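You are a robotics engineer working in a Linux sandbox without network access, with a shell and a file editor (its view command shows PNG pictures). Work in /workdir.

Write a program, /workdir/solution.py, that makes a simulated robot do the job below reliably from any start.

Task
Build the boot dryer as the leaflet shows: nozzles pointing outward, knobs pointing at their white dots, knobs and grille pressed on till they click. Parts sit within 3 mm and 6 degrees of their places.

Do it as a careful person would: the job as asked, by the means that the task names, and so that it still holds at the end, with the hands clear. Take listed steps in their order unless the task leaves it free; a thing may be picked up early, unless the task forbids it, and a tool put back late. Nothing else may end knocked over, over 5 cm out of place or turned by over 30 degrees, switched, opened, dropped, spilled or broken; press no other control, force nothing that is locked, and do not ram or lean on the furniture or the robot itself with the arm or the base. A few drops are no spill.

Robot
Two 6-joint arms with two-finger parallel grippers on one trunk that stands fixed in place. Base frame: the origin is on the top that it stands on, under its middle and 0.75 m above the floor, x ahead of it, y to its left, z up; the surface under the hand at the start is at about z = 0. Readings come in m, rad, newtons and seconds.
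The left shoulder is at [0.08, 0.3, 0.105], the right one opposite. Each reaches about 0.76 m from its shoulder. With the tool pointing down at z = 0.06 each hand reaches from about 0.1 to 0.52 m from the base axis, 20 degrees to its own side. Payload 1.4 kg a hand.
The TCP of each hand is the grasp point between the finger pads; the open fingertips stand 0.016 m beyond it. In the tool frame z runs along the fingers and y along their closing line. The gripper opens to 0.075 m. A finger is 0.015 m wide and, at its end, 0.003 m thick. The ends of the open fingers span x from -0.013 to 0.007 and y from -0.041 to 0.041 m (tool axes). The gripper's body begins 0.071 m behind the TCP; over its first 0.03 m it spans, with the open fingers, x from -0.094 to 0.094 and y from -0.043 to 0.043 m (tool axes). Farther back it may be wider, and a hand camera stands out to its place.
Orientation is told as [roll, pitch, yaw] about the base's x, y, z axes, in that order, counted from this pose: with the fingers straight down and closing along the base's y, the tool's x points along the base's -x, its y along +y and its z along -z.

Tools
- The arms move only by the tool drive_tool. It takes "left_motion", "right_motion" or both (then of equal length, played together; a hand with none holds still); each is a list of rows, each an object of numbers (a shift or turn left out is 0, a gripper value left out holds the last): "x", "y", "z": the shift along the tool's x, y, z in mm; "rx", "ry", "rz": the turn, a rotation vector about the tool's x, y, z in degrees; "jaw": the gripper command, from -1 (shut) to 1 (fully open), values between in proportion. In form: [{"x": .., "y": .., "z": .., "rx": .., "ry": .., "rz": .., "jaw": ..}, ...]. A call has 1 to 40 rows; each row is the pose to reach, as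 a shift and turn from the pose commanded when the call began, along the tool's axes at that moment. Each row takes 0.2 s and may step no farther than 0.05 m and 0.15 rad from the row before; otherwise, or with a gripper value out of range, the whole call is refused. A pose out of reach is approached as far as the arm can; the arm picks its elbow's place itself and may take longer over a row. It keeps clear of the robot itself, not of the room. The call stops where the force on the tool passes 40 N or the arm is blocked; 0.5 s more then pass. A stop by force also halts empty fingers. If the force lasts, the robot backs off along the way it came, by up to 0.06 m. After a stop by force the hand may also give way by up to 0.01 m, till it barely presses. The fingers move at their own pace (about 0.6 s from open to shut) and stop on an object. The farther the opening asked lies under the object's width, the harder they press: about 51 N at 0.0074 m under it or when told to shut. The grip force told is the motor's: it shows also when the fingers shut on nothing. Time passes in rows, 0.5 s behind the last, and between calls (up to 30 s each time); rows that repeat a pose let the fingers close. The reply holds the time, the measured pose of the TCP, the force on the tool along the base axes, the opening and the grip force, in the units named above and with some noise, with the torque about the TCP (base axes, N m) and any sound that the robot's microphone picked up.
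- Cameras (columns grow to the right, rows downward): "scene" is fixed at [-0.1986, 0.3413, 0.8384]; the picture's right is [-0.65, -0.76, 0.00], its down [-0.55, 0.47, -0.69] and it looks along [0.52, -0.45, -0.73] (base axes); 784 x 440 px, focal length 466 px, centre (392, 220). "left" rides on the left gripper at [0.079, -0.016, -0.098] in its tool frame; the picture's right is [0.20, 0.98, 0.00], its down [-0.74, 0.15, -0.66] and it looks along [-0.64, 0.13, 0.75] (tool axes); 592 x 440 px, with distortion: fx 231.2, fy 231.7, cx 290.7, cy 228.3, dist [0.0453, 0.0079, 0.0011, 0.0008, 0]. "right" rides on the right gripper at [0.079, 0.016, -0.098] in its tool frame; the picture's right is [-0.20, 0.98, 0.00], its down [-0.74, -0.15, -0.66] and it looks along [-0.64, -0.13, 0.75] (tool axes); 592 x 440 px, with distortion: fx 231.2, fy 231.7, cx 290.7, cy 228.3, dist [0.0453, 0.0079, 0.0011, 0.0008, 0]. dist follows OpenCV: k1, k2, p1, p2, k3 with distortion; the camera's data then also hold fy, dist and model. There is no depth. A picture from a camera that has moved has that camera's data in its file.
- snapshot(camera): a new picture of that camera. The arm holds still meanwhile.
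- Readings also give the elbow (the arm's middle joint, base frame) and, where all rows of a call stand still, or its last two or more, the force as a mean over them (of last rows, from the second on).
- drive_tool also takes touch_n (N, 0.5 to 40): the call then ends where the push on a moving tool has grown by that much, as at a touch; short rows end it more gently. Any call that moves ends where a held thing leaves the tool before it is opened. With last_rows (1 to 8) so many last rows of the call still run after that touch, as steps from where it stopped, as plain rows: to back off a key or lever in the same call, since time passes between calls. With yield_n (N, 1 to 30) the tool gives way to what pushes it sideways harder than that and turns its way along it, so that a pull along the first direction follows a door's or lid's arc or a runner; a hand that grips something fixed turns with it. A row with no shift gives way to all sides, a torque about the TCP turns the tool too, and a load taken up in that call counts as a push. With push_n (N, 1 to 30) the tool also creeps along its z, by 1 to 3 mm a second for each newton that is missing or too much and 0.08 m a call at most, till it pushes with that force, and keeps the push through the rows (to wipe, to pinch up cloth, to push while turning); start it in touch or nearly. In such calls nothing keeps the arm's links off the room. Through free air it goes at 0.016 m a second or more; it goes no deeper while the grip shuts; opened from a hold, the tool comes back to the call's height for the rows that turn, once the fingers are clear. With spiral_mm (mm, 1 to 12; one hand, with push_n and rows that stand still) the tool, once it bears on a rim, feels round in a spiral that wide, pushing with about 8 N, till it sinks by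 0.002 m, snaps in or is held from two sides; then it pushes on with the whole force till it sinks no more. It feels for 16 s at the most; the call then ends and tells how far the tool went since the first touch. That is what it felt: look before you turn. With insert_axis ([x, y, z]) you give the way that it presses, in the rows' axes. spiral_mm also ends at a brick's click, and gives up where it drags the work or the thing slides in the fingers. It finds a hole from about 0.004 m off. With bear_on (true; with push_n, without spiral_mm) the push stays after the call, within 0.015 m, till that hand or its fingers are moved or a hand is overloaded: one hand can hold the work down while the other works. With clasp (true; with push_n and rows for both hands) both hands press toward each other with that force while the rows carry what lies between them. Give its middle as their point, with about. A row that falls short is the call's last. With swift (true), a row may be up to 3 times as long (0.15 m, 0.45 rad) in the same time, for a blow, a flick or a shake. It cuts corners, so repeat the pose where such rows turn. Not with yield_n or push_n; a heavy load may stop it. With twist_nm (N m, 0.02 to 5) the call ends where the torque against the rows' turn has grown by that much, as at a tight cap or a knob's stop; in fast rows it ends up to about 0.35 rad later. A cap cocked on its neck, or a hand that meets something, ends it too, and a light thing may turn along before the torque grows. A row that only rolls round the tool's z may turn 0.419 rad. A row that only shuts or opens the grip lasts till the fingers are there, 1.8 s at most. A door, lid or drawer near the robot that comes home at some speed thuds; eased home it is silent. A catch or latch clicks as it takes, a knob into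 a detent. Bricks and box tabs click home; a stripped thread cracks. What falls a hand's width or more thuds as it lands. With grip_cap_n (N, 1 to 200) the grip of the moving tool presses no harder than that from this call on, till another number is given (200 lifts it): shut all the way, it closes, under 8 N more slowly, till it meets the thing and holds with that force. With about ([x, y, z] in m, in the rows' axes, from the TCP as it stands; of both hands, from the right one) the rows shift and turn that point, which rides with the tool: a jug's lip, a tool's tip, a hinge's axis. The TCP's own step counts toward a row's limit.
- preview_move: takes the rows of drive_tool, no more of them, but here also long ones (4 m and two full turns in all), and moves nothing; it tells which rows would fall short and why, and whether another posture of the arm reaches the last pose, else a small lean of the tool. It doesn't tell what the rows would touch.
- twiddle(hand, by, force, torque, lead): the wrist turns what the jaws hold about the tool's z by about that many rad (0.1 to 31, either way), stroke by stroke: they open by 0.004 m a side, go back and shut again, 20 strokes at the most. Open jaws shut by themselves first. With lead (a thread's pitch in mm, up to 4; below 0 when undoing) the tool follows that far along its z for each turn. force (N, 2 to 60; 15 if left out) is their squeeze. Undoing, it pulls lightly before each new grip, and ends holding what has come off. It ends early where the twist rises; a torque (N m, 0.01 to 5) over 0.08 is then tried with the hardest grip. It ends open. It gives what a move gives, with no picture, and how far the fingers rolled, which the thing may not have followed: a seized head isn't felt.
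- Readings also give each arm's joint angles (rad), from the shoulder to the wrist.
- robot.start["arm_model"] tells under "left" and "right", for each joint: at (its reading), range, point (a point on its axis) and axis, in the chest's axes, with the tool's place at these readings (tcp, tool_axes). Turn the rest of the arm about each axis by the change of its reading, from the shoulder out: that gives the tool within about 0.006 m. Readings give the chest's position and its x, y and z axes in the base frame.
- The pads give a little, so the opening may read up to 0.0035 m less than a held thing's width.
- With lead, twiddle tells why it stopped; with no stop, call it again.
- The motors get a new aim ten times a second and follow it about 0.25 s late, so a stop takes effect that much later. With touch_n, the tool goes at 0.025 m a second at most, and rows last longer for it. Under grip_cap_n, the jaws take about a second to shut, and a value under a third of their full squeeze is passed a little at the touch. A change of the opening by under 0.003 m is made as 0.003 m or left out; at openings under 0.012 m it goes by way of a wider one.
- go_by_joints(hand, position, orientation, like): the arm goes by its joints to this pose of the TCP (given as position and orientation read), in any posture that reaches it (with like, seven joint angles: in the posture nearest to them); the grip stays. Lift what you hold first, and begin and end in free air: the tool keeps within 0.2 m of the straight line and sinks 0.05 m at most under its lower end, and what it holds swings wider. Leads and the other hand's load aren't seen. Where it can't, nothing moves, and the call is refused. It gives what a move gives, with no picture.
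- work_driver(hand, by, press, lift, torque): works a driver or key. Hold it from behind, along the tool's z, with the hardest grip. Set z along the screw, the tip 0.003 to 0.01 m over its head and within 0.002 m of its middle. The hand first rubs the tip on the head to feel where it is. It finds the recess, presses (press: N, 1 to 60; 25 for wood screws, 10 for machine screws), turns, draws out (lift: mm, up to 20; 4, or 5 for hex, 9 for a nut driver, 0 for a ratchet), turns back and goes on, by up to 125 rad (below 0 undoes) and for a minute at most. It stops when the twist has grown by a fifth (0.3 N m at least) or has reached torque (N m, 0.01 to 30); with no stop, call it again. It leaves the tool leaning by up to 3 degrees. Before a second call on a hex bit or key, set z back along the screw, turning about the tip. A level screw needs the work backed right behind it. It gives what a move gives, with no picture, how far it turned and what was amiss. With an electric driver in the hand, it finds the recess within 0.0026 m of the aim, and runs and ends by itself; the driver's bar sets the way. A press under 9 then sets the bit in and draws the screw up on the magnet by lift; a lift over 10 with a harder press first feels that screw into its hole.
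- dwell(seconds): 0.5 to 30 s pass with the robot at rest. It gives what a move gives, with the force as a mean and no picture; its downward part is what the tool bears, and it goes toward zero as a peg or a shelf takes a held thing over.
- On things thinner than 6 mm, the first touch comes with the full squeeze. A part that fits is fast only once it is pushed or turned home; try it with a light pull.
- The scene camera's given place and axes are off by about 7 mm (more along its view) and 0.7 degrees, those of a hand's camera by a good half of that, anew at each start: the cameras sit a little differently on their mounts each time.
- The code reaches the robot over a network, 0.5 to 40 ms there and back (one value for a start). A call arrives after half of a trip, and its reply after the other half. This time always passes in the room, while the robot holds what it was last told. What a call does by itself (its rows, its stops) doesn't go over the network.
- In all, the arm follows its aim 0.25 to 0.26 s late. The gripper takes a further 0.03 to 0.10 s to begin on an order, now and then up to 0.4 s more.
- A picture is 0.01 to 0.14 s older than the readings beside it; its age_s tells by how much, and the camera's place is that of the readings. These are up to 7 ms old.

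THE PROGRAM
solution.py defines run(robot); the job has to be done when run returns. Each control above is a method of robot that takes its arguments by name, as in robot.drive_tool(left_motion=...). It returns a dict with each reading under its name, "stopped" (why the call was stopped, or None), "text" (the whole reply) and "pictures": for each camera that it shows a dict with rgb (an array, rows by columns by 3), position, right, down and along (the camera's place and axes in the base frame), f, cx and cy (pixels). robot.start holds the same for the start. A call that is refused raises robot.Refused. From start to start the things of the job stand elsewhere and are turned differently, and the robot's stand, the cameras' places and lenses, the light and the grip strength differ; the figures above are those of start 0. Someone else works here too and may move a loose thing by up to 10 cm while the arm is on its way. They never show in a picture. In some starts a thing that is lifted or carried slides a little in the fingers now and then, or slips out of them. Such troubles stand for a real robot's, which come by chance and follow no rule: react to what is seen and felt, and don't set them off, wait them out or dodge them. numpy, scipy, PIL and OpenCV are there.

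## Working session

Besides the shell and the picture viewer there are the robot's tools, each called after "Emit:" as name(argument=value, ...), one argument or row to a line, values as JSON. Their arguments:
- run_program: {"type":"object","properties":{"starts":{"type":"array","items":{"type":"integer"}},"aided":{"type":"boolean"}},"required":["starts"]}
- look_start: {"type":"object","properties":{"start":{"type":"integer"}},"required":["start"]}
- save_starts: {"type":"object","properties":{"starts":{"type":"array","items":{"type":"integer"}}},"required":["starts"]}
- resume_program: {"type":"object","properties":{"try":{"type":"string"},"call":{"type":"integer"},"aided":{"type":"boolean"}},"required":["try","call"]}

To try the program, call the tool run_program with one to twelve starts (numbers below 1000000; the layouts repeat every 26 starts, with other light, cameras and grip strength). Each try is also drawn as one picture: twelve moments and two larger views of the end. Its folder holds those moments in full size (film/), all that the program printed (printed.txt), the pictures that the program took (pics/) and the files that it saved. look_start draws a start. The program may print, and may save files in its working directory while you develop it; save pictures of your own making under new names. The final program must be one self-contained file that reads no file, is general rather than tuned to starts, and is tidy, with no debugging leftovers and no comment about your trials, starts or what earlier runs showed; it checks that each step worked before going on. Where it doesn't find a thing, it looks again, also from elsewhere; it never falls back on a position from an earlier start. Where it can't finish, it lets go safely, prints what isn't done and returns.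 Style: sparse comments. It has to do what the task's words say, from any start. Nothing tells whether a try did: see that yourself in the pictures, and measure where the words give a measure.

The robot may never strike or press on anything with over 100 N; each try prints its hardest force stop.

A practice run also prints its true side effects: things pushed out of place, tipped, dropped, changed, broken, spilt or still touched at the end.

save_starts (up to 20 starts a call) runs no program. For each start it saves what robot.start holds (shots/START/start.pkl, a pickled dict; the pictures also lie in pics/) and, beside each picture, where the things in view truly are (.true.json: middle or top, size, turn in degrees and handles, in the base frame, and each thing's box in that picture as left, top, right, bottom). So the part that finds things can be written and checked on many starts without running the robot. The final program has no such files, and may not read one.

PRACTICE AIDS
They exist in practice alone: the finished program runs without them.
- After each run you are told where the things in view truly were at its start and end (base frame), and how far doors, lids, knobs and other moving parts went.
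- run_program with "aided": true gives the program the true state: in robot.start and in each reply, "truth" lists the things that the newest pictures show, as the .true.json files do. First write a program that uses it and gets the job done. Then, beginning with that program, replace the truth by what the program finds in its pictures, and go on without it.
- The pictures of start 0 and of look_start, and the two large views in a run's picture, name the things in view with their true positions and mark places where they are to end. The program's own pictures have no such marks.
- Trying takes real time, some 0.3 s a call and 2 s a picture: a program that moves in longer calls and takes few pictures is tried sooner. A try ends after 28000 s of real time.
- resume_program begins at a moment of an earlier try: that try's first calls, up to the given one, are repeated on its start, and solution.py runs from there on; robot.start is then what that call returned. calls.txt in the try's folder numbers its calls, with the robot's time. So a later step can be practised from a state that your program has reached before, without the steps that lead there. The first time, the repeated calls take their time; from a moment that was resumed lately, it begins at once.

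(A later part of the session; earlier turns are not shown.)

```bash
cd /workdir; cat src/80_survey.py
```

```text
# ---------------------------------------------------------------- looking round

SEATED = spread_of([0.0012, 0.0012, 0.002], 0.005, 0.08)
DECK_CORNERS = np.array([(108, 123, DECK), (-108, 123, DECK), (-108, -123, DECK), (108, -123, DECK)]) * MM


class Surveyor(Planner):
    """Moves the arms through free space and keeps the picture of the room up to date."""

    def __init__(self, robot):
        calibration = Calibration()
        super().__init__(calibration, {hand: Arm(robot, hand, calibration) for hand in SHOULDER})
        self.robot = robot
        self.views, self.latest, self.mirages, self.lost_at = [], {}, [], None

    def go(self, arm, goal, gap=None, part=None, held=None):
        """Takes the hand through free air to a posture."""
        for _ in range(2):
            for via in self.space(arm.hand, max(arm.gap, gap or 0), part, held).route(arm.q, goal):
                stopped = arm.follow([via])
                if part:
                    self.feel(arm, part)
                if stopped or np.abs(arm.q - via).max() > 0.04:
                    arm.adrift = True
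                    break
            else:
                if gap and abs(gap - arm.gap) > 0.002:
                    arm.jaws(gap)
                return
        raise Failed('the arm was held up')

    def feel(self, arm, part):
        """Makes sure that a part is still between the fingers."""
        if arm.gap < 0.002:
            self.lose(part, arm.tool[:3, 3])
            raise Failed(f'the {part.kind.name} slipped out of the fingers')

    def lose(self, part, near):
        self.parts.remove(part)
        self.lost_at = near * [1, 1, 0]
        if part.place:
            part.place.part, part.place.sound, part.place.done = None, False, False

    def park(self, arm):
        if np.abs(arm.q - PARKED).max() > 0.05:
            self.go(arm, PARKED)

    def make_way(self, arm):
        for other in self.arms.values():
            if other is not arm:
                self.park(other)

    def look(self, camera):
        view = View(camera, self.robot.snapshot(camera=camera)['pictures'][camera])
        if camera in self.arms:
            arm, T = self.arms[camera], inv(self.calibration.mount(camera))
            view.q, view.way = arm.q, arm.way
            view.paint(view.free, PALM, T, 0)
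            for side, finger in FINGERS.items():
                view.paint(view.free, finger, T @ shift(side * arm.gap / 2 * Y), 0)
            view.free = cv2.erode(view.free, np.ones((7, 7) if camera in self.latest else (25, 25), np.uint8))
        view.pose = self.calibration.camera(view)[0]
        for other in self.arms.values():
            if other.hand != camera:
                view.blot(*self.bulk(other.hand, other.q))
        self.latest[camera] = view
        return view

    def in_the_way(self, view, *without):
        things = [(part.kind.shape, part.pose) for part in self.parts if part not in without]
        if view.camera in self.arms:
            things += [(FOOT_PLATE, self.calibration.root(view.camera)),
                       (UPPER_ARM, self.calibration.frames(view.camera, view.q)[1])]
        return [(shape, inv(view.pose) @ pose) for shape, pose in things]

    def sight(self, view, blockers=()):
        """Fits the dryer to a picture and learns from it; tells whether it was there."""
        calibration = self.calibration
        T, J, jitter = calibration.expect(view, calibration.dryer, True)
        spread = J @ calibration.cov @ J.T + jitter
        doubt = np.sqrt(spread.diagonal()[:3].max())
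        guesses = [(T, spread)]
        if doubt > (0.03 if view.camera == 'scene' else 0.012):
            dark = inv(view.pose) @ dryer_by_colour(view, calibration.dryer, doubt)
            guesses = [(dark, spread_of([0.01, 0.01, 0.015], 0.04, 0.06))] + guesses * int(doubt < 0.04)
        best = max((search_fit(DRYER, view, *guess, self.rng, blockers) for guess in guesses), key=lambda f: f.score)
        if best.share < 0.45 and best.count >= 100:
            wider = search_fit(DRYER, view, T, spread + spread_of(0.012, 0.035, 0.035), self.rng, blockers)
            best = wider if wider.share > max(0.45, best.share + 0.1) else best
        if best.share < 0.38 or best.count < 100:
            return False
        before = calibration.dryer
        calibration.add(view, best.pose, best.information)
        view.pose = calibration.camera(view)[0]
        for part in self.parts:
            if part.place:
                part.pose = calibration.dryer @ inv(before) @ part.pose
        return True

    def measure(self, view, part, spread, any_yaw=False, least=0.3):
        """A part's pose as a picture shows it, or None."""
        shape, back = part.kind.shape, inv(view.pose)
        blockers = self.in_the_way(view, part) + [(DRYER, back @ self.calibration.dryer)]
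        found = search_fit(shape, view, back @ part.pose, spread, self.rng, blockers)
        for T in part.kind.spun(found.pose)[1:] if any_yaw else ():
            other = fit(shape, T, 4 * spread, [(view, np.eye(4), blockers)], (6, 4, 3, 2, 2))
            found = other if other.score > found.score + 0.05 * found.count else found
        seen = Part(part.kind, part.kind.like(part.pose, view.pose @ found.pose))
        return seen.pose if found.share > least and found.count > 12 and self.colour_share(view, seen) < 0.4 else None

    @staticmethod
    def colour_share(view, part, colour='wood'):
        return np.mean(view.lookup(view.labels, apply(part.pose, part.kind.inside), LABEL['unseen']) == LABEL[colour])

    def hidden(self, view, part):
        return shown_share(view, part.kind.shape, inv(view.pose) @ part.pose, self.in_the_way(view, part)) < 0.5

    def review(self, view, target):
        """Brings the loose parts round a target up to date, and notes any that have gone."""
        for part in [part for part in self.parts if not part.place and part is not target]:
            if norm((part.pose - view.pose)[:3, 3]) < 0.45 and not self.hidden(view, part):
                if self.colour_share(view, part) > 0.9:
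                    self.lose(part, part.pose[:3, 3])
                elif norm((part.pose - target.pose)[:3, 3]) < 0.13:
                    pose = self.measure(view, part, on_table(part.pose, 0.003, 0.03))
                    part.pose = part.pose if pose is None else pose

    def watch(self):
        """Checks by the scene camera whether bare table now shows where a loose part or the dryer stood."""
        views = self.latest['scene'], self.look('scene')
        for part in [part for part in self.parts if not part.place]:
            if self.colour_share(views[0], part) < 0.6 and self.colour_share(views[1], part) > 0.9:
                self.lose(part, part.pose[:3, 3])
        rim = apply(self.calibration.dryer, between(DECK_CORNERS, np.roll(DECK_CORNERS, 1, 0), 12).reshape(-1, 3))
        before, now = (np.sum(view.lookup(view.labels, rim, LABEL['unseen']) == LABEL['wood']) for view in views)
        if now > before + 5:
            self.calibration.loosen(0.05)
            if not self.sight(views[1]):
                for arm in self.arms.values():
                    self.park(arm)
                self.sight(self.look('scene'))

    def views_of(self, part):
        """Takes pictures of a seated part from the sides that tell the most about its pose."""
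        shape, options, n = part.kind.shape, [], 1500
        middle = apply(part.pose, shape.middle[None])[0]
        for hand, arm in self.arms.items():
            view = copy.copy(self.latest[hand])
            yaws, tilts = self.rng.uniform(-2, 2, n), self.rng.uniform(0, 80 * DEG, n)
            aside = self.rng.uniform([-0.12, -0.06, 0.04], [0.0, 0.06, 0.14], (n, 3))
            places = (pointing(middle, yaws, tilts) @ shift(-aside))[:, :3, 3]
            for q in self.lookouts(arm, places, yaws, tilts)[:40]:
                view.pose, view.q = self.calibration.tool(hand, q) @ MOUNT[hand], q
                T = inv(view.pose) @ part.pose
                points, normals, _ = visible_edges(view, shape, T, self.in_the_way(view, part))
                rows = (np.c_[normals, np.cross(points, normals)] * view.focal[0] / points[:, 2:]) @ adjoint(T)
                doubt = np.linalg.inv(rows.T @ rows + np.linalg.inv(4 * SEATED)).diagonal()
                parked = np.abs(arm.q - PARKED).max() < 0.05
                options.append(((doubt[5] * (part.kind.turns < 36) + 400 * doubt[2]) * (1 + parked), arm, q, view.pose))
        while options:
            _, arm, q, pose = min(options, key=lambda option: option[0])
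            options = [option for option in options if norm((option[3] - pose)[:3, 3]) > 0.06]
            with suppress(Failed):
                self.make_way(arm)
                self.go(arm, q, OPEN)
                yield self.look(arm.hand)

    def lookouts(self, arm, places, yaws, tilts):
        """The postures with good room among those that point the fingers like this."""
        q = arm.joints(pointing(places, yaws, tilts))
        q = q[joint_room(arm.hand, q) > 0.06]
        return q[self.space(arm.hand, OPEN).clearance(q) > 0.024]

    def calibrate(self, arm, count=8):
        """Looks at the dryer from the postures that teach the most about the arm."""
        calibration, n = self.calibration, 2500
        self.make_way(arm)
        seen = 0
        for attempt in range(2 * count):
            centre = calibration.dryer[:3, 3]
            places = centre + self.rng.uniform([-0.2, -0.25, 0.135], [0.06, 0.25, 0.26], (n, 3))
            toward = centre + 0.08 * X - places
            yaws = np.arctan2(toward[:, 1], toward[:, 0]) + self.rng.uniform(-0.6, 0.6, n)
            q = self.lookouts(arm, places, yaws, self.rng.uniform(0, 40 * DEG, n))
            x, y, depth = (inv(calibration.tool(arm.hand, q) @ MOUNT[arm.hand]) @ [*centre[:2], 0.05, 1]).T[:3]
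            good = (np.abs(x / depth) < 0.5) & (np.abs(y / depth + 0.275) < 0.275)
            if not good.any():
                break
            gain = (depth - 2 * np.abs(x) + self.rng.normal(0, 0.03 * attempt, len(x)))[good]
            if seen:
                gain = [calibration.doubt(arm.hand, posture) for posture in q[good][:120]]
            self.go(arm, q[good][np.argmax(gain)], OPEN)
            arm.take(self.robot.dwell(seconds=0.5))
            view = self.look(arm.hand)
            if self.sight(view):
                self.views.append(view)
                self.guard_leaflet()
                seen += 1
                if seen == count:
                    return
        if seen < count - 3:
            raise Failed('the dryer is not in sight')

    def guard_leaflet(self):
        """Until the leaflet is found, keeps clear of wherever it might stand."""
        if self.leaflet is None:
            behind = standing(self.calibration.dryer[0, 3] + 0.15, 0) @ turn(1, 20 * DEG)
            T, half, corner = slab([0, -0.6, 0], [0.3, 0.6, 0.31])
            self.room['leaflet'] = [(behind @ T, half, corner)]

    def fence(self, views):
        """Walls rise behind and to the right of the table; other things stand beyond its left edge."""
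        self.bounds = (_, right, _), (back, left, _) = table_bounds(views)
        self.room['walls'] = [slab([-1, -2, 0], [2, right, 1]), slab([back, -2, 0], [2, 2, 1]),
                              slab([0.1, left + 0.03, 0], [2, 2, 0.27])]

    def prepare(self):
        self.fence([View('scene', self.robot.start['pictures']['scene'])])
        self.room['unknown'] = [slab([-1, -1, 0], [1, 1, 0.1])]
        self.guard_leaflet()
        for arm in self.arms.values():
            arm.follow([arm.q - [0, 0.25, 0, 0, 0, 0]])
        for arm in self.arms.values():
            self.park(arm)
        for hand in ('right', 'left'):
            self.calibrate(self.arms[hand])
        self.park(self.arms['left'])
        scene = self.look('scene')
        if self.sight(scene):
            self.views.append(scene)
        for view in self.views:
            view.pose = self.calibration.camera(view)[0]
        found = find_leaflet(self.views, self.calibration.dryer)
        if found.share > 0.15:
            self.leaflet = found.pose
            self.room['leaflet'] = LEAFLET.blocks_at(found.pose)

    def coverage(self, view, pose, cells):
        """How well a camera at this pose would show each cell."""
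        view = copy.copy(view)
        view.pose, eye = pose, pose[:3, 3]
        away = norm(cells - eye)
        shown = view.lookup(view.free, cells, 0) * np.clip(1.7 - away / 0.35, 0.3 * (eye[2] > 0.5), 1) * eye[2] / away
        for shape, T in [(DRYER, self.calibration.dryer)] + [(LEAFLET, self.leaflet)] * (self.leaflet is not None):
            back = inv(T)
            shown[shown > 0] *= ~shape.hides(apply(back, eye[None])[0], apply(back, cells[shown > 0]))
        return shown

    def look_round(self, count, near=None, doubtful=()):
        """Adds the pictures that show most of what the others don't: near a point, or of doubtful cells."""
        cells = FLOOR[::4, ::4].reshape(-1, 3)
        inside = ((cells > self.bounds[0]) & (cells < self.bounds[1]))[:, :2].all(1)
        cells = cells[inside & (distance(STAND, cells) > 0.02)]
        if near is None:
            need = np.clip(0.7 + 8 * cells[:, 0], 0.1, 1)
        else:
            need = 0.01 + np.exp(-(norm(cells - near) / 0.15) ** 2)
        for view in self.views:
            need *= 1 - 0.7 * self.coverage(view, view.pose, cells + 0.008 * Z)
        if len(doubtful):
            cells, need = np.r_[cells, doubtful[::12]], np.r_[need, np.full(len(doubtful[::12]), need.max() / 2)]
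        cells = cells + 0.008 * Z
        options, n = [], 1200
        for hand, arm in self.arms.items():
            swing = self.rng.uniform(-2.3, 2.3, n)
            places = SHOULDER[hand][:3, 3] + self.rng.uniform(0.15, 0.5, (n, 1)) * turn(2, swing)[:, :3, 0]
            places[:, 2] = self.rng.uniform(0.14, 0.26, n)
            yaws, tilts = swing + self.rng.uniform(-1.5, 1.5, n), self.rng.uniform(-0.3, 0.4, n)
            for q in self.lookouts(arm, places, yaws, tilts)[:120]:
                pose = self.calibration.tool(hand, q) @ self.calibration.mount(hand)
                options.append((hand, q, self.coverage(self.latest[hand], pose, cells)))
        chosen = []
        for _ in range(min(count, len(options))):
            chosen.append(options.pop(np.argmax([shown @ need for _, _, shown in options])))
            need *= 1 - 0.7 * chosen[-1][2]
        for hand, q, _ in sorted(chosen, key=lambda option: (option[0], option[1][0])):
            try:
                self.make_way(self.arms[hand])
                self.go(self.arms[hand], q, OPEN)
            except Failed:
                continue
            self.views.append(self.look(hand))

    def missing(self):
        kinds = [place.kind for step in self.steps for place in step]
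        for part in self.parts:
            kinds.remove(part.kind)
        return kinds

    def detect(self, fallen=False):
        """Adds the missing parts that the pictures show; gives the cells that they leave in doubt."""
        dryer = self.calibration.dryer
        known = [(DRYER, dryer, ['black'])] + [(part.kind.shape, part.pose, [part.kind.colour]) for part in self.parts]
        blocks = DRYER.blocks_at(dryer) + self.room['walls'] + [(T, half + 0.016, corner) for T, half, corner in STAND]
        if self.leaflet is not None:
            known.append((LEAFLET, self.leaflet, ['white', 'black']))
            T, half, corner = slab([0, -0.2, 0], [0.4, 0.2, 1])
            blocks.append((self.leaflet @ T, half, corner))
        evidence, others = Evidence(self.views, self.bounds, known), [thing[:2] for thing in known]
        floor = evidence.points[:, :, 0] * [1, 1, 0]
        levels = {0: distance(blocks, floor) > 0.012, DECK * MM: distance(DRYER.blocks_at(dryer), floor + 0.02 * Z) < 0}
        missing, offers = self.missing(), []
        for kind in dict.fromkeys(missing):
            for level, rest in itertools.islice(itertools.product(levels, kind.rests), None if fallen else 1):
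                for score, pose in evidence.peaks(kind, raised(rest, level), missing.count(kind) + 2, levels[level]):
                    if score > 0.05:
                        pose, share = confirm(kind.shape, [pose], self.views, others)
                        offers.append((score + 2 * share - 0.3 * self.refuted(kind, pose), Part(kind, pose)))
        for place in self.open_places() if fallen else ():
            if place.kind in missing and not place.part and (not place.below or place.below.part):
                seat = dryer @ place.pose()
                poses = np.r_[place.kind.spun(seat), place.kind.spun(raised(seat, 0.8 * place.depth))]
                pose, share = confirm(place.kind.shape, poses, self.views, others)
                offers.append((3.5 * share * (share > 0.5), Part(place.kind, pose, place)))
        for score, part in sorted(offers, key=lambda offer: -offer[0]):
            taken = [block for other in self.parts if not (part.place and other.place) for block in other.blocks]
            apart = distance(taken, apply(part.pose, part.kind.inside)).min() > 0
            if score > 0.9 and apart and part.kind in self.missing():
                if part.kind.turns < 36 and lean(part.pose) < 0.3:
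                    part.pose = confirm(part.kind.shape, part.kind.spun(part.pose), self.views, others)[0]
                elif part.kind.turns == 36 and lean(part.pose) > 0.3:
                    part.pose = part.pose @ turn(2, np.arctan2(-part.pose[2, 1], -part.pose[2, 0]))
                self.parts.append(part)
                if part.place:
                    part.place.part = part
        blocks += [block for part in self.parts for block in part.blocks]
        return floor[(evidence.votes[LABEL['wood'], :, :, 0] < 0.1) & (distance(blocks, floor) > 0.015)]

    def refuted(self, kind, pose):
        """How often a close look has failed to show such a part like this."""
        return sum(other.kind is kind and norm(to_twist(inv(other.pose) @ pose) / np.repeat([0.02, 0.5], 3)) < 1
                   for other in self.mirages)

    def search(self):
        """Looks until all parts are found, keeping the hands above any that aren't."""
        near, self.lost_at = self.lost_at, None
        self.room['unknown'] = [slab([-1, -1, 0], [1, 1, 0.1])]
        try:
            self.look_round(*((10,) if near is None else (3, near)))
            for part in [part for part in self.parts if near is not None and norm(part.pose[:3, 3] - near) < 0.3]:
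                others = [(other.kind.shape, other.pose) for other in self.parts if other is not part]
                others.append((DRYER, self.calibration.dryer))
                if not part.place and 0 < confirm(part.kind.shape, [part.pose], self.views, others)[1] < 0.25:
                    self.parts.remove(part)
            for attempt in range(5):
                doubtful = self.detect(near is not None or attempt > 2)
                if not self.missing() or attempt == 4:
                    break
                self.look_round(3, near if attempt < 1 else None, doubtful)
        finally:
            self.views = []
            del self.room['unknown']
```

```bash
cd /workdir; cat src/90_builder.py
```

```text
# ---------------------------------------------------------------- building

PATIENCE = 800


def upright(pose, point):
    """A pose set straight about one of its points."""
    x, y, z = apply(pose, point[None])[0]
    return standing(x, y, heading(pose), z) @ shift(-point)


class Builder(Surveyor):
    def measure_held(self, view, move):
        """Finds how the part lies in the fingers, where it may have slid or swung round the pinch."""
        mount, kind, pad = self.calibration.mount(move.hand), move.part.kind, shift(move.hold.pad)

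        def near(held, play):
            A = adjoint(inv(held) @ pad)
            spread = A @ np.diag(np.square(play)) @ A.T * MM ** 2 + spread_of(0, 0, 0.03)
            return search_fit(kind.shape, view, inv(mount) @ held, spread, self.rng)

        wide = [6, 0.6, 6, 10, 120, 10]
        still, moved = near(move.gripped, [1.2, 0.6, 1.2, 8, 20, 8]), near(move.gripped, wide)
        if max(still.share, moved.share) < 0.4:
            swung = pad @ turn(1, np.array([-4, -3, -2, -1, 1, 2, 3, 4]) * 0.3) @ inv(pad) @ move.gripped
            others = [near(held, wide) for held in [*swung, *kind.spun(move.gripped)[1:]]]
            moved = max([moved] + [found for found in others if found.share > 0.5], key=lambda found: found.score)
        best = moved if moved.score > still.score + 0.08 * still.count else still
        if best.share > (0.3 if best is still else 0.4):
            move.held = kind.like(move.held, mount @ best.pose)
            move.gripped = move.held if best is moved else move.gripped

    def approach(self, arm, move):
        """Brings the open fingers round the part; tells whether the plan still holds for what is seen."""
        part, hold, planned = move.part, move.hold, move.part.pose
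        level = self.leaves_level(move, planned @ move.grip)
        lookout = overlook(planned @ move.grip, level)
        self.go(arm, arm.joints(lookout), hold.parting if part.place else hold.narrow if part.cramped else hold.opening)
        for close in (False, True):
            view = self.look(arm.hand)
            if part.place:
                self.sight(view, self.in_the_way(view))
                pose = self.measure(view, part, spread_of([0.0012, 0.0012, 0.002], 0.005, 0.008))
                part.pose = upright(part.pose if pose is None else pose, hold.point)
            else:
                angle = 0.02 if close else 0.04 if lean(part.pose) < 0.05 else 0.12
                spread = on_table(part.pose, 0.002 if close else 0.005, angle)
                pose = self.measure(view, part, spread, any_yaw=not close)
                if pose is None and not self.hidden(view, part):
                    self.mirages.append(part)
                    self.lose(part, part.pose[:3, 3])
                    arm.line_to(lookout)
                    return False
                part.pose = part.pose if pose is None else pose
            tool = part.pose @ move.grip
            if not close:
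                self.review(view, part)
                if self.lost_at is not None or norm(to_twist(inv(planned) @ part.pose)[3:]) > 12 * DEG:
                    return False
                if self.room_at(move, tool, part.place, [level]) < -0.001:
                    return False
                if not arm.allows(*backed_off(tool, [0.03, 0.015, 0.005 if part.cramped else -0.005], level)):
                    part.cramped = not part.place
                    raise Failed('the hand would come too near the robot')
                arm.line_to(backed_off(tool, 0.037, level))
        arm.line_to(backed_off(tool, 0.019, level))
        arm.settle(backed_off(tool, 0.018, level), hold.pad, 0.0015, 3)
        arm.line_to(backed_off(tool, 0.001, level), 0.008)
        arm.settle(tool, hold.pad, 0.001, 7)
        if norm(arm.miss(tool, hold.pad)) > 0.004:
            arm.adrift = True
            arm.withdraw(level)
            raise Failed(f'the fingers did not get round the {part.kind.name}')
        return True

    def grasp(self, arm, move):
        part, hold = move.part, move.hold
        move.held = inv(arm.tool) @ part.pose @ hold.rock
        move.held[1, 3] -= apply(move.held, hold.point[None])[0, 1]
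        move.gripped = move.held
        arm.jaws(0)
        if not -0.005 < arm.gap - hold.width < 0.003 or arm.gap < 0.002:
            self.let_go(arm, move)
            self.lose(part, part.pose[:3, 3])
            raise Failed(f'the grip on the {part.kind.name} missed')

    def look_held(self, arm, move):
        self.feel(arm, move.part)
        view = self.look(arm.hand)
        self.measure_held(view, move)
        move.part.pose = arm.tool @ move.held
        return view

    def let_go(self, arm, move):
        move.part.pose, move.held = arm.tool @ move.held, None
        level = self.leaves_level(move, arm.tool)
        arm.jaws(move.hold.parting)
        arm.withdraw(level)

    def footing(self, move):
        """The tool pose that sets a part down, leaning or a little high if the hand needs that to clear the table."""
        leans = np.array([0, 2, -2, 4, -4, 6, -6, 9, -9]) * DEG
        tools = move.target @ inv(move.held) @ turn(1, leans)
        low = apply(np.r_[[move.target], tools @ move.held], move.part.kind.shape.corners)[..., 2].min(1)
        tools = raised(tools, (low[0] - low[1:])[:, None])
        fall = (0.001 - lowest(tools, hand_balls(move.hand, move.hold.opening))).clip(0)
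        tools = raised(tools, fall[:, None])
        room = self.rate_on_table(move.hand, move.hold, tools, fall < 0.015, move.part)
        if room.max() < -0.003:
            raise Failed(f'there is no room to set the {move.part.kind.name} down')
        return tools[np.argmax(room.clip(None, 0.001) - fall - 0.015 * np.abs(leans))]

    def put_down(self, arm, move):
        part = move.part
        self.go(arm, arm.joints(raised(move.target, 0.04) @ inv(move.held)), None, part, move.held)
        self.look_held(arm, move)
        tool, middle = self.footing(move), apply(move.held, part.kind.shape.middle[None])[0]
        arm.line_to(raised(tool, 0.004))
        arm.settle(raised(tool, 0.002), middle, 0.0015, 4)
        self.feel(arm, part)
        arm.press(middle, 4)
        self.let_go(arm, move)
        part.pose, part.cramped = move.target, False
        view = self.look(arm.hand)
        pose = self.measure(view, part, on_table(move.target, 0.004, 0.06))
        if pose is not None:
            part.pose = pose
        elif not self.hidden(view, part):
            self.lose(part, move.target[:3, 3])

    def put_away(self, arm, move, origin):
        """Sets down a part that could not be brought where it was meant to go: back, or on a free spot."""
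        spots = np.r_[[origin], self.free_spots(move.part, 1500)]
        for _ in range(3):
            room = self.rate_on_table(arm.hand, move.hold, spots @ inv(move.held), True, move.part)
            best = np.argmax(room.clip(None, 0.012) - 0.005 * norm(spots[:, :3, 3] - origin[:3, 3]))
            move.target = spots[best] if room[best] > 0 else origin
            spots = np.r_[[origin], spots[norm(spots[:, :3, 3] - move.target[:3, 3]) > 0.05]]
            with suppress(Failed):
                self.put_down(arm, move)
            if move.held is None or move.part not in self.parts:
                return
        with suppress(Failed):
            arm.line_to(raised(arm.tool, -(arm.tool @ move.held)[2, 3]), touch_n=12)
        self.let_go(arm, move)
        self.lose(move.part, move.part.pose[:3, 3])

    def goal(self, view, move):
        """The part's seat, as this picture shows the dryer and the stack that it goes on."""
        below = move.place.below
        self.sight(view, self.in_the_way(view))
        goal = self.calibration.dryer @ move.target
        if below and below.kind in (TUBE, EXTENSION):
            pose = self.measure(view, below.part, spread_of([0.0012, 0.0012, 0.001], 0.006, 0.001))
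            if pose is not None:
                goal[:3, 3] = apply(pose, (move.place.seat - below.seat) * MM * Z[None])[0]
        return goal

    def line_up(self, arm, move):
        """Holds the part straight over its place; gives the tool's pose at which it would be seated."""
        place, goal = move.place, self.calibration.dryer @ move.target
        for _ in range(3):
            arm.line_to(raised(goal, place.depth + 0.01) @ inv(move.held))
            goal = self.goal(self.look_held(arm, move), move)
            off = to_twist(inv(move.part.pose) @ goal)
            if norm(off[:2]) < 0.004 and norm(off[3:]) < 3 * DEG:
                break
            if self.room_at(move, goal @ inv(move.held), place) < -0.003:
                raise Failed(f'the {place.kind.name} has shifted too far in the fingers')
        return goal @ inv(move.held)

    def enter(self, arm, move, seated):
        """Lowers the part a little way on to its place; tells whether it got past the rim."""
        depth, foot = move.place.depth, move.held[:3, 3]

        def entered():
            return -arm.miss(seated, foot)[2] < depth - 0.003

        arm.line_to(raised(seated, depth + 0.0035), 0.006)
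        arm.settle(raised(seated, depth + 0.0022), foot, 0.0005, 9)
        arm.line_to(raised(seated, max(depth - 0.007, 0)), 0.003)
        for _ in range(4):
            if not entered():
                arm.settle(raised(seated, depth - 0.005), foot, 0, 1)
        if not entered():
            arm.press(foot, 8)
        self.feel(arm, move.part)
        return entered()

    def push_home(self, arm, move, seated):
        """Presses the part on to its seat; tells whether it clicked or, if it makes no click, got there."""
        foot, kind = move.held[:3, 3], move.part.kind
        arm.line_to(seated, 0.005)
        for force in (15, 25, 34) if kind.clicks else (5, 15):
            arm.press(foot, force)
            self.feel(arm, move.part)
            if arm.clicked if kind.clicks else arm.miss(seated, foot)[2] > (-0.002 if force < 10 else -0.004):
                return True
        return False

    def put_on(self, arm, move):
        place, part = move.place, move.part
        self.retarget(move)
        seated = self.calibration.dryer @ move.target @ inv(move.held)
        self.go(arm, arm.joints(raised(seated, place.depth + 0.016)), None, part, move.held)
        if not arm.allows(raised(seated, 0.02), raised(seated, -0.028 if part.kind.clicks else -0.008)):
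            raise Failed('the hand would come too near the robot')
        arm.clicked = False
        for farther in (0, 0, 0.002, -0.002):
            seated = self.line_up(arm, move)
            view_line = unit((seated @ move.held - seated @ MOUNT[arm.hand])[:3, 3] * [1, 1, 0])
            seated = shift(farther * view_line) @ seated
            if self.enter(arm, move, seated) and self.push_home(arm, move, seated):
                part.place, place.part = place, part
                return
            arm.line_to(raised(arm.tool, seated[2, 3] + place.depth + 0.014 - arm.tool[2, 3]), 0.006)
        raise Failed(f'the {part.kind.name} does not go on')

    def turn_on_seat(self, arm, move):
        """Turns a seated part about its own axis to the yaw wanted, and presses it home again."""
        goal = standing(*move.part.pose[:2, 3], heading(self.calibration.dryer @ move.target), move.place.seat * MM)
        for _ in range(3):
            off = wrap(heading(goal) - heading(arm.tool @ move.held))
            if abs(off) < DEG:
                break
            for angle in np.linspace(-off, 0, 2 + int(abs(off) / 0.3))[1:]:
                arm.line_to(goal @ turn(2, angle) @ inv(move.held), 0.008)
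            before = move.held
            self.look_held(arm, move)
            move.held = before @ turn(2, heading(inv(before) @ move.held))
        arm.clicked = True
        self.push_home(arm, move, goal @ inv(move.held))

    def inspect(self, place, view=None):
        """Measures how a part sits on its place, from a better side where this picture won't do."""
        part, views = place.part, self.views_of(place.part)
        for view in itertools.islice(itertools.chain([view] if view else [], views), 3):
            self.sight(view, self.in_the_way(view))
            pose = self.measure(view, part, SEATED, any_yaw=part.kind.swivels, least=0.45)
            if pose is not None:
                part.pose = pose
                break
        else:
            if view and self.colour_share(view, part, part.kind.colour) < 0.2 and not self.hidden(view, part):
                self.lose(part, part.pose[:3, 3])
                raise Failed(f'the {part.kind.name} has come off')
        off = to_twist(inv(self.calibration.dryer @ place.pose()) @ part.pose)
        yaw = wrap(heading(part.pose) - heading(self.calibration.dryer) - place.yaw, 2 * np.pi / part.kind.turns)
        place.sound = off[2] < 0.003 and (part.kind.turns == 36 or abs(yaw) < 3 * DEG)
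        place.done = place.sound or place.tries > (6 if part.kind.swivels else 2)

    def carry(self, move):
        arm, part, origin = self.arms[move.hand], move.part, move.part.pose
        blamed = origin @ move.grip
        try:
            self.make_way(arm)
            if not self.approach(arm, move):
                return
            self.grasp(arm, move)
            if part.place:
                self.turn_on_seat(arm, move)
            else:
                origin, lifted = part.pose, raised(arm.tool, 0.04)
                arm.line_to(lifted if arm.allows(lifted) else backed_off(arm.tool, 0.04))
                self.look_held(arm, move)
                if not move.place:
                    return self.put_down(arm, move)
                blamed = self.calibration.dryer @ move.target @ move.grip
                self.put_on(arm, move)
        except Failed:
            self.banned[arm.hand].append(blamed)
            if move.held is not None and part.place:
                self.let_go(arm, move)
            elif move.held is not None and part in self.parts:
                self.put_away(arm, move, origin)
            raise
        self.let_go(arm, move)
        part.pose = self.calibration.dryer @ move.target
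        move.place.tries += 1
        self.inspect(move.place, None if part.kind.swivels else self.look(arm.hand))

    def advance(self, places):
        """Does one thing toward filling these places."""
        self.watch()
        if self.lost_at is not None:
            self.search()
        move = self.choose(places)
        if move:
            return self.carry(move)
        place = places[0]
        place.setbacks += 1
        if place.setbacks > 3:
            raise Stuck(f'no {place.kind.name} is to be had')
        for part in [part for part in self.parts if part.kind is place.kind and not part.place]:
            self.lose(part, part.pose[:3, 3])
        self.search()

    def build(self):
        self.prepare()
        self.search()
        problem, checked, fewest = 'it takes too many tries', False, np.inf
        while True:
            places = next(filter(None, ([place for place in step if not place.done] for step in self.steps)), None)
            if checked and not places:
                return
            now = max(arm.reply['t'] for arm in self.arms.values())
            if len(self.open_places()) < fewest:
                fewest, since, tries = len(self.open_places()), now, 0
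            tries += 1
            if tries > 30 or now > since + PATIENCE:
                raise Stuck(problem)
            try:
                if places:
                    self.advance(places)
                else:
                    checked = True
                    for place in self.steps[-2] + self.steps[-1]:
                        self.inspect(place)
            except Failed as failure:
                problem = failure


def run(robot):
    builder = Builder(robot)
    try:
        builder.build()
    except (Failed, Stuck) as failure:
        print('Stopped because', failure)
    for arm in builder.arms.values():
        with suppress(Failed):
            builder.park(arm)
    left = [place.kind.name for place in itertools.chain(*builder.steps) if not place.sound]
    if left:
        print('Not properly fitted:', ', '.join(left))
```

```bash
cd /workdir; cat src/00_head.py src/40_arm.py src/50_space.py
```

```text
"""Builds the boot dryer from its loose parts.

The hand cameras calibrate the arms on the dryer's base. Each part is then found, gripped, measured
in the fingers, lined up over its place, pushed home and checked by fitting its shape to the pictures.
Lengths are in metres, angles in radians, poses are 4 x 4 matrices in the robot's base frame.
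"""
import copy
import itertools
from contextlib import suppress
from dataclasses import dataclass
from functools import cached_property, lru_cache
from types import SimpleNamespace

import cv2
import numpy as np
from scipy.interpolate import BPoly
from scipy.spatial import ConvexHull
from scipy.spatial.transform import Rotation

MM = 0.001
DEG = np.pi / 180
X, Y, Z = np.eye(3)


class Failed(Exception):
    """Something went wrong that another try may put right."""


class Stuck(Exception):
    """There is nothing left to try."""


# ---------------------------------------------------------------- geometry

def norm(v):
    return np.linalg.norm(v, axis=-1)


def unit(v):
    return v / np.maximum(norm(v), 1e-12)[..., None]


def wrap(angle, period=2 * np.pi):
    return (angle + period / 2) % period - period / 2


def shift(p):
    p = np.asarray(p, float)
    T = np.tile(np.eye(4), p.shape[:-1] + (1, 1))
    T[..., :3, 3] = p
    return T


def turn(axis, angle):
    angle = np.asarray(angle, float)
    T = np.tile(np.eye(4), angle.shape + (1, 1))
    i, j = (axis + 1) % 3, (axis + 2) % 3
    T[..., i, i] = T[..., j, j] = np.cos(angle)
    T[..., j, i] = np.sin(angle)
    T[..., i, j] = -np.sin(angle)
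    return T


def standing(x, y, yaw=0.0, z=0.0):
    return shift([x, y, z]) @ turn(2, yaw)


def inv(T):
    out = np.zeros_like(T)
    out[..., :3, :3] = np.swapaxes(T[..., :3, :3], -1, -2)
    out[..., :3, 3] = -np.einsum('...ji,...j->...i', T[..., :3, :3], T[..., :3, 3])
    out[..., 3, 3] = 1
    return out


def apply(T, points):
    return points @ np.swapaxes(T[..., :3, :3], -1, -2) + T[..., None, :3, 3]


def from_twist(x):
    T = shift(x[:3])
    T[:3, :3] = Rotation.from_rotvec(x[3:]).as_matrix()
    return T


def to_twist(T):
    return np.r_[T[:3, 3], Rotation.from_matrix(T[:3, :3]).as_rotvec()]


def adjoint(T):
    R = T[:3, :3]
    return np.block([[R, np.cross(T[:3, 3], R.T).T], [np.zeros((3, 3)), R]])


def heading(T):
    return np.arctan2(T[..., 1, 0], T[..., 0, 0])


def lean(T):
    return np.arccos(np.clip(T[..., 2, 2], -1, 1))


def circle(n):
    a = (np.arange(n) + 0.5) * 2 * np.pi / n
    return np.c_[np.cos(a), np.sin(a), np.zeros(n)]


def grid(*axes):
    return np.stack(np.meshgrid(*axes, indexing='ij'), -1)


def between(a, b, n):
    return np.linspace(a, b, 2 * n + 1)[1::2]


# ---------------------------------------------------------------- arm kinematics

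DOWN = np.diag([-1.0, 1, -1, 1])
SHOULDER = {'left': shift([0.06, 0.3, 0.105]), 'right': shift([0.06, -0.3, 0.105])}
JOINT_AXES = (2, 1, 1, 1, 0, 2)
LINKS = shift([[0, 0, 0], [0.02, 0, 0], [0, 0, 0.264], [-0.06, 0, 0.245], [0, 0, 0.074], [0, 0, 0]])
FLANGE = shift([0.044, 0, 0.1663])
RANGE = {hand: np.array([[low, -1.53, 0.04, -1.535, -1.535, -2.055], [high, 2.05, 3.05, 1.535, 1.535, 2.055]])
         for hand, low, high in (('left', -3.0, 2.55), ('right', -2.55, 3.0))}
MOUNT = {
    hand: from_twist(np.r_[0.0786, 0.0162 * side, -0.0975, Rotation.from_matrix(
        [[-0.2029 * side, -0.7384, -0.6431], [0.9792, -0.1531 * side, -0.1332 * side],
         [0, -0.6567, 0.7542]]).as_rotvec()])
    for hand, side in (('left', -1), ('right', 1))}


def chain(root, q):
    """Frames of the six joints and of the tool, for one posture or many."""
    frames, T = [], root
    for k, axis in enumerate(JOINT_AXES):
        T = T @ LINKS[k] @ turn(axis, q[..., k])
        frames.append(T)
    return frames + [T @ FLANGE]


def joint_twists(back, frames):
    """Per radian of each joint, the twist of the frame whose inverse is back."""
    return np.array([adjoint(back @ T)[:, 3 + axis] for T, axis in zip(frames, JOINT_AXES)]).T


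def solve_joints(root, tool, least_bend=0.0):
    """The elbow-up posture for a tool pose, or the nearest that leaves the elbow bent by some angle."""
    wrist = inv(root) @ tool @ inv(FLANGE)
    x, y, z = np.moveaxis(wrist[..., :3, 3], -1, 0)
    swing = np.arctan2(y, x)
    M = turn(2, -swing) @ wrist
    tip = np.arcsin(np.clip(-M[..., 1, 2], -1, 1))
    pitch = (np.arctan2(M[..., 0, 2], M[..., 2, 2]) + 0.5) % (2 * np.pi) - 0.5
    roll = heading(inv(turn(1, pitch) @ turn(0, tip)) @ M)
    r = np.hypot(x, y) - 0.02 - 0.074 * np.sin(pitch)
    h = z - 0.074 * np.cos(pitch)
    a, b = 0.264, np.hypot(0.06, 0.245)
    bend = np.arccos(np.clip((r * r + h * h - a * a - b * b) / (2 * a * b), -1, np.cos(least_bend)))
    lift = np.arctan2(r, h) - np.arctan2(b * np.sin(bend), a + b * np.cos(bend))
    elbow = bend + np.arctan2(0.06, 0.245)
    return np.stack([swing, lift, elbow, pitch - lift - elbow, tip, roll], -1)


def joint_room(hand, q):
    """Least distance from a joint limit or from a stretched elbow."""
    low, high = RANGE[hand]
    return np.minimum(np.minimum(q - low, high - q).min(-1), (q[..., 2] - 0.5) / 3)


def outreach(q):
    """How far the wrist is in front of the first joint's axis."""
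    return chain(np.eye(4), q * [0, 1, 1, 1, 1, 1])[4][..., 0, 3]


def in_range(hand, q, margin):
    return np.clip(q, RANGE[hand][0] + margin, RANGE[hand][1] - margin)


def pointing(position, yaw, tilt):
    """A tool pose whose fingers lean by tilt from straight down toward the heading yaw."""
    return shift(position) @ turn(2, yaw) @ turn(1, -np.asarray(tilt)) @ DOWN


# ---------------------------------------------------------------- motion

OPEN = 0.075
STIFFNESS = np.array([80, 80, 80, 10, 10, 10])
FRICTION = np.array([5.5, 12.5, 14, 12.5, 11, 11]) * 0.001


class Arm:
    """Drives one arm along joint paths, leading each joint by its friction."""

    def __init__(self, robot, hand, calibration):
        self.robot, self.hand, self.calibration = robot, hand, calibration
        self.way = np.zeros(6)
        self.q, self.clicked, self.asked = None, False, {}
        self.take(robot.start)
        self.aim, self.adrift = self.read, True

    def take(self, reply):
        self.reply = reply
        self.read = shift(reply[self.hand + '_position'])
        self.read[:3, :3] = Rotation.from_euler('xyz', reply[self.hand + '_orientation']).as_matrix() @ DOWN[:3, :3]
        q = solve_joints(SHOULDER[self.hand], self.read)
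        if self.q is not None:
            self.way = np.clip(self.way + (q - self.q) / 0.003, -1, 1)
        self.q = q
        self.gap = reply[self.hand + '_finger_gap']
        self.clicked |= 'snap' in reply.get('text', '')

    @property
    def tool(self):
        return self.calibration.tool(self.hand, self.q, self.way)

    @property
    def lead(self):
        """How far each joint's command is ahead of its reading."""
        return solve_joints(SHOULDER[self.hand], self.aim) - self.q

    def joints(self, tool):
        """The posture for a tool pose, as near as the joints' ranges allow."""
        return in_range(self.hand, self.calibration.joints(self.hand, tool), 0.02)

    def rows(self, poses, gap=None):
        rows = []
        for pose in poses:
            x = to_twist(inv(self.aim) @ pose) / np.repeat([MM, DEG], 3)
            rows.append(dict(zip(('x', 'y', 'z', 'rx', 'ry', 'rz'), x.tolist())))
            if gap is not None:
                rows[-1]['jaw'] = float(np.clip(2 * gap / OPEN - 1, -1, 1))
        return {self.hand + '_motion': rows}

    def drive(self, poses, gap=None, **options):
        """Plays commanded poses; tells whether the arm stopped short."""
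        for k in range(0, len(poses), 40):
            part = poses[k:k + 40]
            try:
                self.take(self.robot.drive_tool(**self.rows(part, gap), **options))
            except self.robot.Refused as refusal:
                raise Failed('a move was refused') from refusal
            self.aim = part[-1]
            if self.reply['stopped'] or 'out of reach' in self.reply['text']:
                self.aim, self.adrift = self.read, True
                return True
        return False

    def anchor(self):
        """Makes the commanded pose known again."""
        pose = chain(SHOULDER[self.hand], in_range(self.hand, self.q, 0.01))[-1]
        angles = Rotation.from_matrix((pose @ DOWN)[:3, :3]).as_euler('xyz')
        self.adrift = False
        with suppress(self.robot.Refused):
            self.take(self.robot.go_by_joints(hand=self.hand, position=pose[:3, 3].tolist(),
                                              orientation=angles.tolist()))
            self.aim = pose

    def command(self, path, step, **options):
        """Runs the commanded joints through the postures of path, step metres a row."""
        if self.adrift:
            self.anchor()
        fine = densify(np.r_[[self.q + self.lead], in_range(self.hand, path, 0.004)], 0.01)
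        tools = chain(SHOULDER[self.hand], fine)[-1]
        turns = np.arccos(np.clip((np.einsum('nij,nij->n', tools[1:, :3, :3], tools[:-1, :3, :3]) - 1) / 2, -1, 1))
        cost = np.maximum(norm(np.diff(tools[:, :3, 3], axis=0)) / step, turns / min(0.135, 6 * step))
        cost = np.r_[0, np.cumsum(cost + 1e-9)]
        ease = [0.3, 0.65] if cost[-1] > 4 else []
        steps = np.r_[ease, np.ones(max(1, int(np.ceil(cost[-1] - 2 * sum(ease))))), ease[::-1]]
        marks = np.r_[np.cumsum(steps) / steps.sum(), 1] * cost[-1]
        rows = np.stack([np.interp(marks, cost, column) for column in fine.T], -1)
        return self.drive(chain(SHOULDER[self.hand], rows)[-1], **options)

    def follow(self, path, step=0.035, **options):
        """Moves the joints themselves along path."""
        path = densify(np.r_[[self.q], path], 0.02)
        moves = np.diff(path, axis=0)
        moving = np.abs(path - path[0]).max(0) > 0.0012
        lead = FRICTION * np.clip(moves / (0.05 * np.abs(moves).max(1, keepdims=True) + 1e-9), -1, 1) * moving
        return self.command(np.r_[[path[0] + lead[0]], path[1:] + lead], step, **options)

    def line_to(self, tool, step=0.012, **options):
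        """Moves the tool straight to a pose."""
        return self.follow(self.joints(straight(self.tool, tool))[1:], step, **options)

    def miss(self, tool, point):
        """The way from a point that rides with the tool to where that pose would put it."""
        return (apply(tool, point[None]) - apply(self.tool, point[None]))[0]

    def settle(self, tool, point, within, tries):
        """Steps till the point is within a distance, which grows with each try and counts less in height."""
        for k in range(tries):
            askew = norm(to_twist(inv(tool) @ self.tool)[3:])
            if norm(self.miss(tool, point) * [1, 1, 0.4]) < within * (1 + 0.2 * k) and askew < DEG:
                return True
            error = self.joints(tool) - self.joints(self.tool)
            way = np.sign(error) * (np.abs(error) > 0.0015)
            lead = self.lead / FRICTION
            lead = FRICTION * np.where(way == 0, lead.clip(-0.7, 0.7), way * (way * lead).clip(0.85, 1.4))
            if self.command([self.q + error * np.abs(way) + lead], 0.015):
                break
        return False

    def press(self, point, force):
        """Bears straight down with a point that rides with the tool, then lets up."""
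        *frames, tool = self.calibration.frames(self.hand, self.q)
        lead = -force * joint_twists(shift(-apply(tool, point[None])[0]), frames)[2] / STIFFNESS
        self.command([self.q + lead + np.clip(5 * lead, -FRICTION, FRICTION)], 0.006)
        self.command([self.q], 0.012)

    def allows(self, *tools, refusal='fall short'):
        """Whether the robot would let the hand go through these poses."""
        poses = chain(SHOULDER[self.hand], self.joints(np.array(tools)))[-1]
        return refusal not in self.robot.preview_move(**self.rows(poses))['text']

    def reaches(self, tool, gap):
        """Whether the robot would let the hand have this pose with its jaws at a gap, by whatever way."""
        key = gap, tool.round(4).tobytes()
        if key not in self.asked:
            if abs(self.gap - gap) > 0.003:
                self.jaws(gap)
            self.asked[key] = self.allows(tool, refusal='no clear posture')
        return self.asked[key]

    def withdraw(self, level=False):
        """Draws the open fingers back from round a part, by another way if the first is shut."""
        start = self.tool
        for away in (backed_off(start, 0.055, level), start @ shift(-0.055 * Z), raised(start, 0.055)):
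            with suppress(Failed):
                self.line_to(away)
            if norm((self.tool - start)[:3, 3]) > 0.025:
                return

    def jaws(self, gap):
        self.drive([self.aim] * 2, gap)


def densify(path, step):
    pieces = [np.linspace(a, b, int(np.abs(b - a).max() / step) + 2)[1:] for a, b in zip(path, path[1:])]
    return np.concatenate([path[:1]] + pieces)


def raised(tools, rise):
    return shift(rise * Z) @ tools


def backed_off(tools, by, level=False):
    """Tool poses drawn back, half way between straight up and along the fingers, or else nearly level."""
    away = np.cross(Z, tools[..., :3, 1]) + 0.1 * Z if level else unit(Z - tools[..., :3, 2])
    return shift(away * np.asarray(by)[..., None]) @ tools


def straight(a, b, step=0.008):
    x = to_twist(inv(a) @ b)
    n = int(max(norm(x[:3]) / step, norm(x[3:]) / (6 * step))) + 2
    return np.array([a @ from_twist(x * k) for k in np.linspace(0, 1, n)])


# ---------------------------------------------------------------- free space

def finger_balls(gap):
    """Balls (x, y, z, radius) that fill the fingers, in the tool frame."""
    balls = [(-82, 12, -63, 11), (-89, 5, -57, 5), (-89, 20, -57, 5), (1, 20, -57, 5)]
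    for z in (14, 7, -2, -14, -29, -46, -62):
        r = min(1.7 + 0.145 * (16 - z), 11)
        near, far = 7.3 - 0.05 * z - r, max(1.02 * z - 18, -68) + r
        balls += [(x, r, z, r) for x in np.linspace(near, far, 2 + int((near - far) / (2 * r + 6)))]
    return np.array([(x, side * (y + gap / MM / 2), z, r) for x, y, z, r in balls for side in (1, -1)]) * MM


def hand_balls(hand, gap):
    y = MOUNT[hand][1, 3] / MM
    palm = [(x, k, -90, 20) for x in (-8, -42, -76) for k in (-30, 0, 30)]
    palm += [(-85, k, -80, 10) for k in (-34, -11, 11, 34)]
    palm += [(x, k, -80, 10) for x in (-59, -25, 3) for k in (-34, 34)]
    camera = [(82, y, -101, 21), (56, y, -112, 12), (32, y, -118, 14)]
    return np.r_[finger_balls(gap), np.array(palm + camera + [(-44, 0, -130, 38)]) * MM]


def lowest(tools, balls):
    """The height of the hand's lowest point, with more to spare under the palm than under the fingers."""
    radii = balls[:, 3] + 0.011 * (balls[:, 2] < -0.07)
    return (tools[..., 2, :3] @ balls[:, :3].T - radii).min(-1) + tools[..., 2, 3]


ARM_BALLS = {1: [(0, 0, 130, 45), (0, 0, 200, 45)],
             2: [(0, 0, 0, 52), (-55, 0, 20, 48), (-60, 0, 80, 42), (-60, 0, 135, 40), (-60, 0, 190, 40)],
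             3: [(0, 0, 0, 54), (-58, 0, 66, 46)], 4: [(0, 0, 0, 40)]}
TABLE = slab([-2, -2, -1], [2, 2, 0])
STAND = [post(0 * Z, 0.036 * Z, 0.037), post([0.02, 0, 0.05], [-0.25, 0, 0.75], 0.012)]
for y in (0.3, -0.3):
    STAND += [slab([0.038, y - 0.09, 0], [0.082, y + 0.09, 0.043]), post([0.063, y, 0], [0.063, y, 0.123], 0.044)]
KEEP_OFF = 0.017
TALLEST = 0.105


class Space:
    """The room that one arm has among a set of blocks, with its jaws at a gap and perhaps holding points."""

    def __init__(self, calibration, hand, blocks, gap, held=np.zeros((0, 3)), keep_off=KEEP_OFF):
        self.calibration, self.hand, self.blocks, self.keep_off = calibration, hand, blocks, keep_off
        self.tool_balls = np.r_[hand_balls(hand, gap), np.c_[held, np.zeros(len(held))]]

    def balls(self, frames):
        groups = [(frames[k], np.array(balls) * MM) for k, balls in ARM_BALLS.items()] + [(frames[-1], self.tool_balls)]
        return (np.concatenate([apply(T, balls[:, :3]) for T, balls in groups], -2),
                np.concatenate([balls[:, 3] for _, balls in groups]))

    def clearance(self, q):
        """Room to the blocks, and to where the robot, going by its readings, stops short of its stand or arm."""
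        centres, radii = self.balls(self.calibration.frames(self.hand, q))
        room = (distance(self.blocks, centres) - radii).min(-1)
        centres, _ = self.balls(chain(SHOULDER[self.hand], q))
        stand = (distance(STAND, centres[..., 2:, :], 0.1) - radii[2:]).min(-1)
        bulky = centres[..., np.isin(radii, (0.020, 0.021)), None, :]
        own = (norm(bulky - centres[..., None, :7, :]) - radii[:7] - 0.015).min((-1, -2))
        return np.minimum(room, np.minimum(stand, own) - self.keep_off)

    def height(self, q):
        """How far the hand and its load are over the table."""
        return lowest(self.calibration.tool(self.hand, q), self.tool_balls)

    def route(self, start, goal):
        """Postures from start to goal with free straight joint moves between them, high over the table."""
        ends = np.array([start, goal])
        tools, rooms, heights = self.calibration.tool(self.hand, ends), self.clearance(ends), self.height(ends)
        lifted = self.calibration.joints(self.hand, shift(np.arange(1, 7)[:, None, None] * 0.025 * Z) @ tools)
        lifted, rng = in_range(self.hand, lifted, 0.05), np.random.default_rng(0)

        def free(q):
            away = self.calibration.tool(self.hand, q)[:, None, :3, 3] - tools[:, :3, 3]
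            high = self.height(q) > np.minimum(TALLEST, (heights - 0.01 + 0.6 * norm(away[..., :2])).min(1))
            inside = joint_room(self.hand, q) > min(0.04, joint_room(self.hand, ends).min() - 0.001)
            inside &= outreach(q) > min(0.05, outreach(ends).min() - 0.005)
            return high & inside & (self.clearance(q) > np.minimum(margin, (rooms - 0.002 + 0.1 * norm(away)).min(1)))

        for margin in (0.018, 0.013, 0.008):
            path = find_way(ends, lifted, free, rng)
            if path is not None:
                return cut_corners(path, free)
        raise Failed('there is no free path')


def free_part(a, b, free):
    """The postures on the line from a to b up to the first that isn't free, and whether that is all of it."""
    line = densify(np.array([a, b]), 0.03)
    for k in range(1, len(line), 12):
        good = free(line[k:k + 12])
        if not good.all():
            return line[:k + good.argmin()], False
    return line, True


def find_way(ends, hints, free, rng):
    """Grows a tree of free moves from each end, first toward the hints, till the two meet."""
    trees = [[[end]] for end in ends]

    def grow(tree, target):
        branch = min(tree, key=lambda branch: norm((branch[-1] - target) * [1, 1, 0.8, 0.5, 0.4, 0.25]))
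        line, whole = free_part(branch[-1], target, free)
        if whole or len(line) > 4:
            branch = branch + [line[-1 if whole else -3]]
            tree.append(branch)
        return branch, whole

    for k in range(600):
        side = k % 2
        known = len(trees[side])
        target = trees[side][rng.integers(known)][-1] + rng.normal(0, 0.6, 6) * rng.random() - [0, 0.1, 0, 0, 0, 0]
        near, _ = grow(trees[side], hints[k // 2, side] if k < 2 * len(hints) else target)
        if len(trees[side]) > known:
            far, met = grow(trees[1 - side], near[-1])
            if met:
                return np.array(near + far[-2::-1])[::1 - 2 * side]
    return None


def cut_corners(path, free):
    """The postures after the first on a shorter way along a free path."""
    for _ in range(2):
        dense, kept = densify(path, 0.25), [0]
        while kept[-1] < len(dense) - 1:
            ahead = range(len(dense) - 1, kept[-1] + 1, -1)
            kept.append(next((k for k in ahead if free_part(dense[kept[-1]], dense[k], free)[1]), kept[-1] + 1))
        path = dense[kept[::-1]]
    return path[1:]
```

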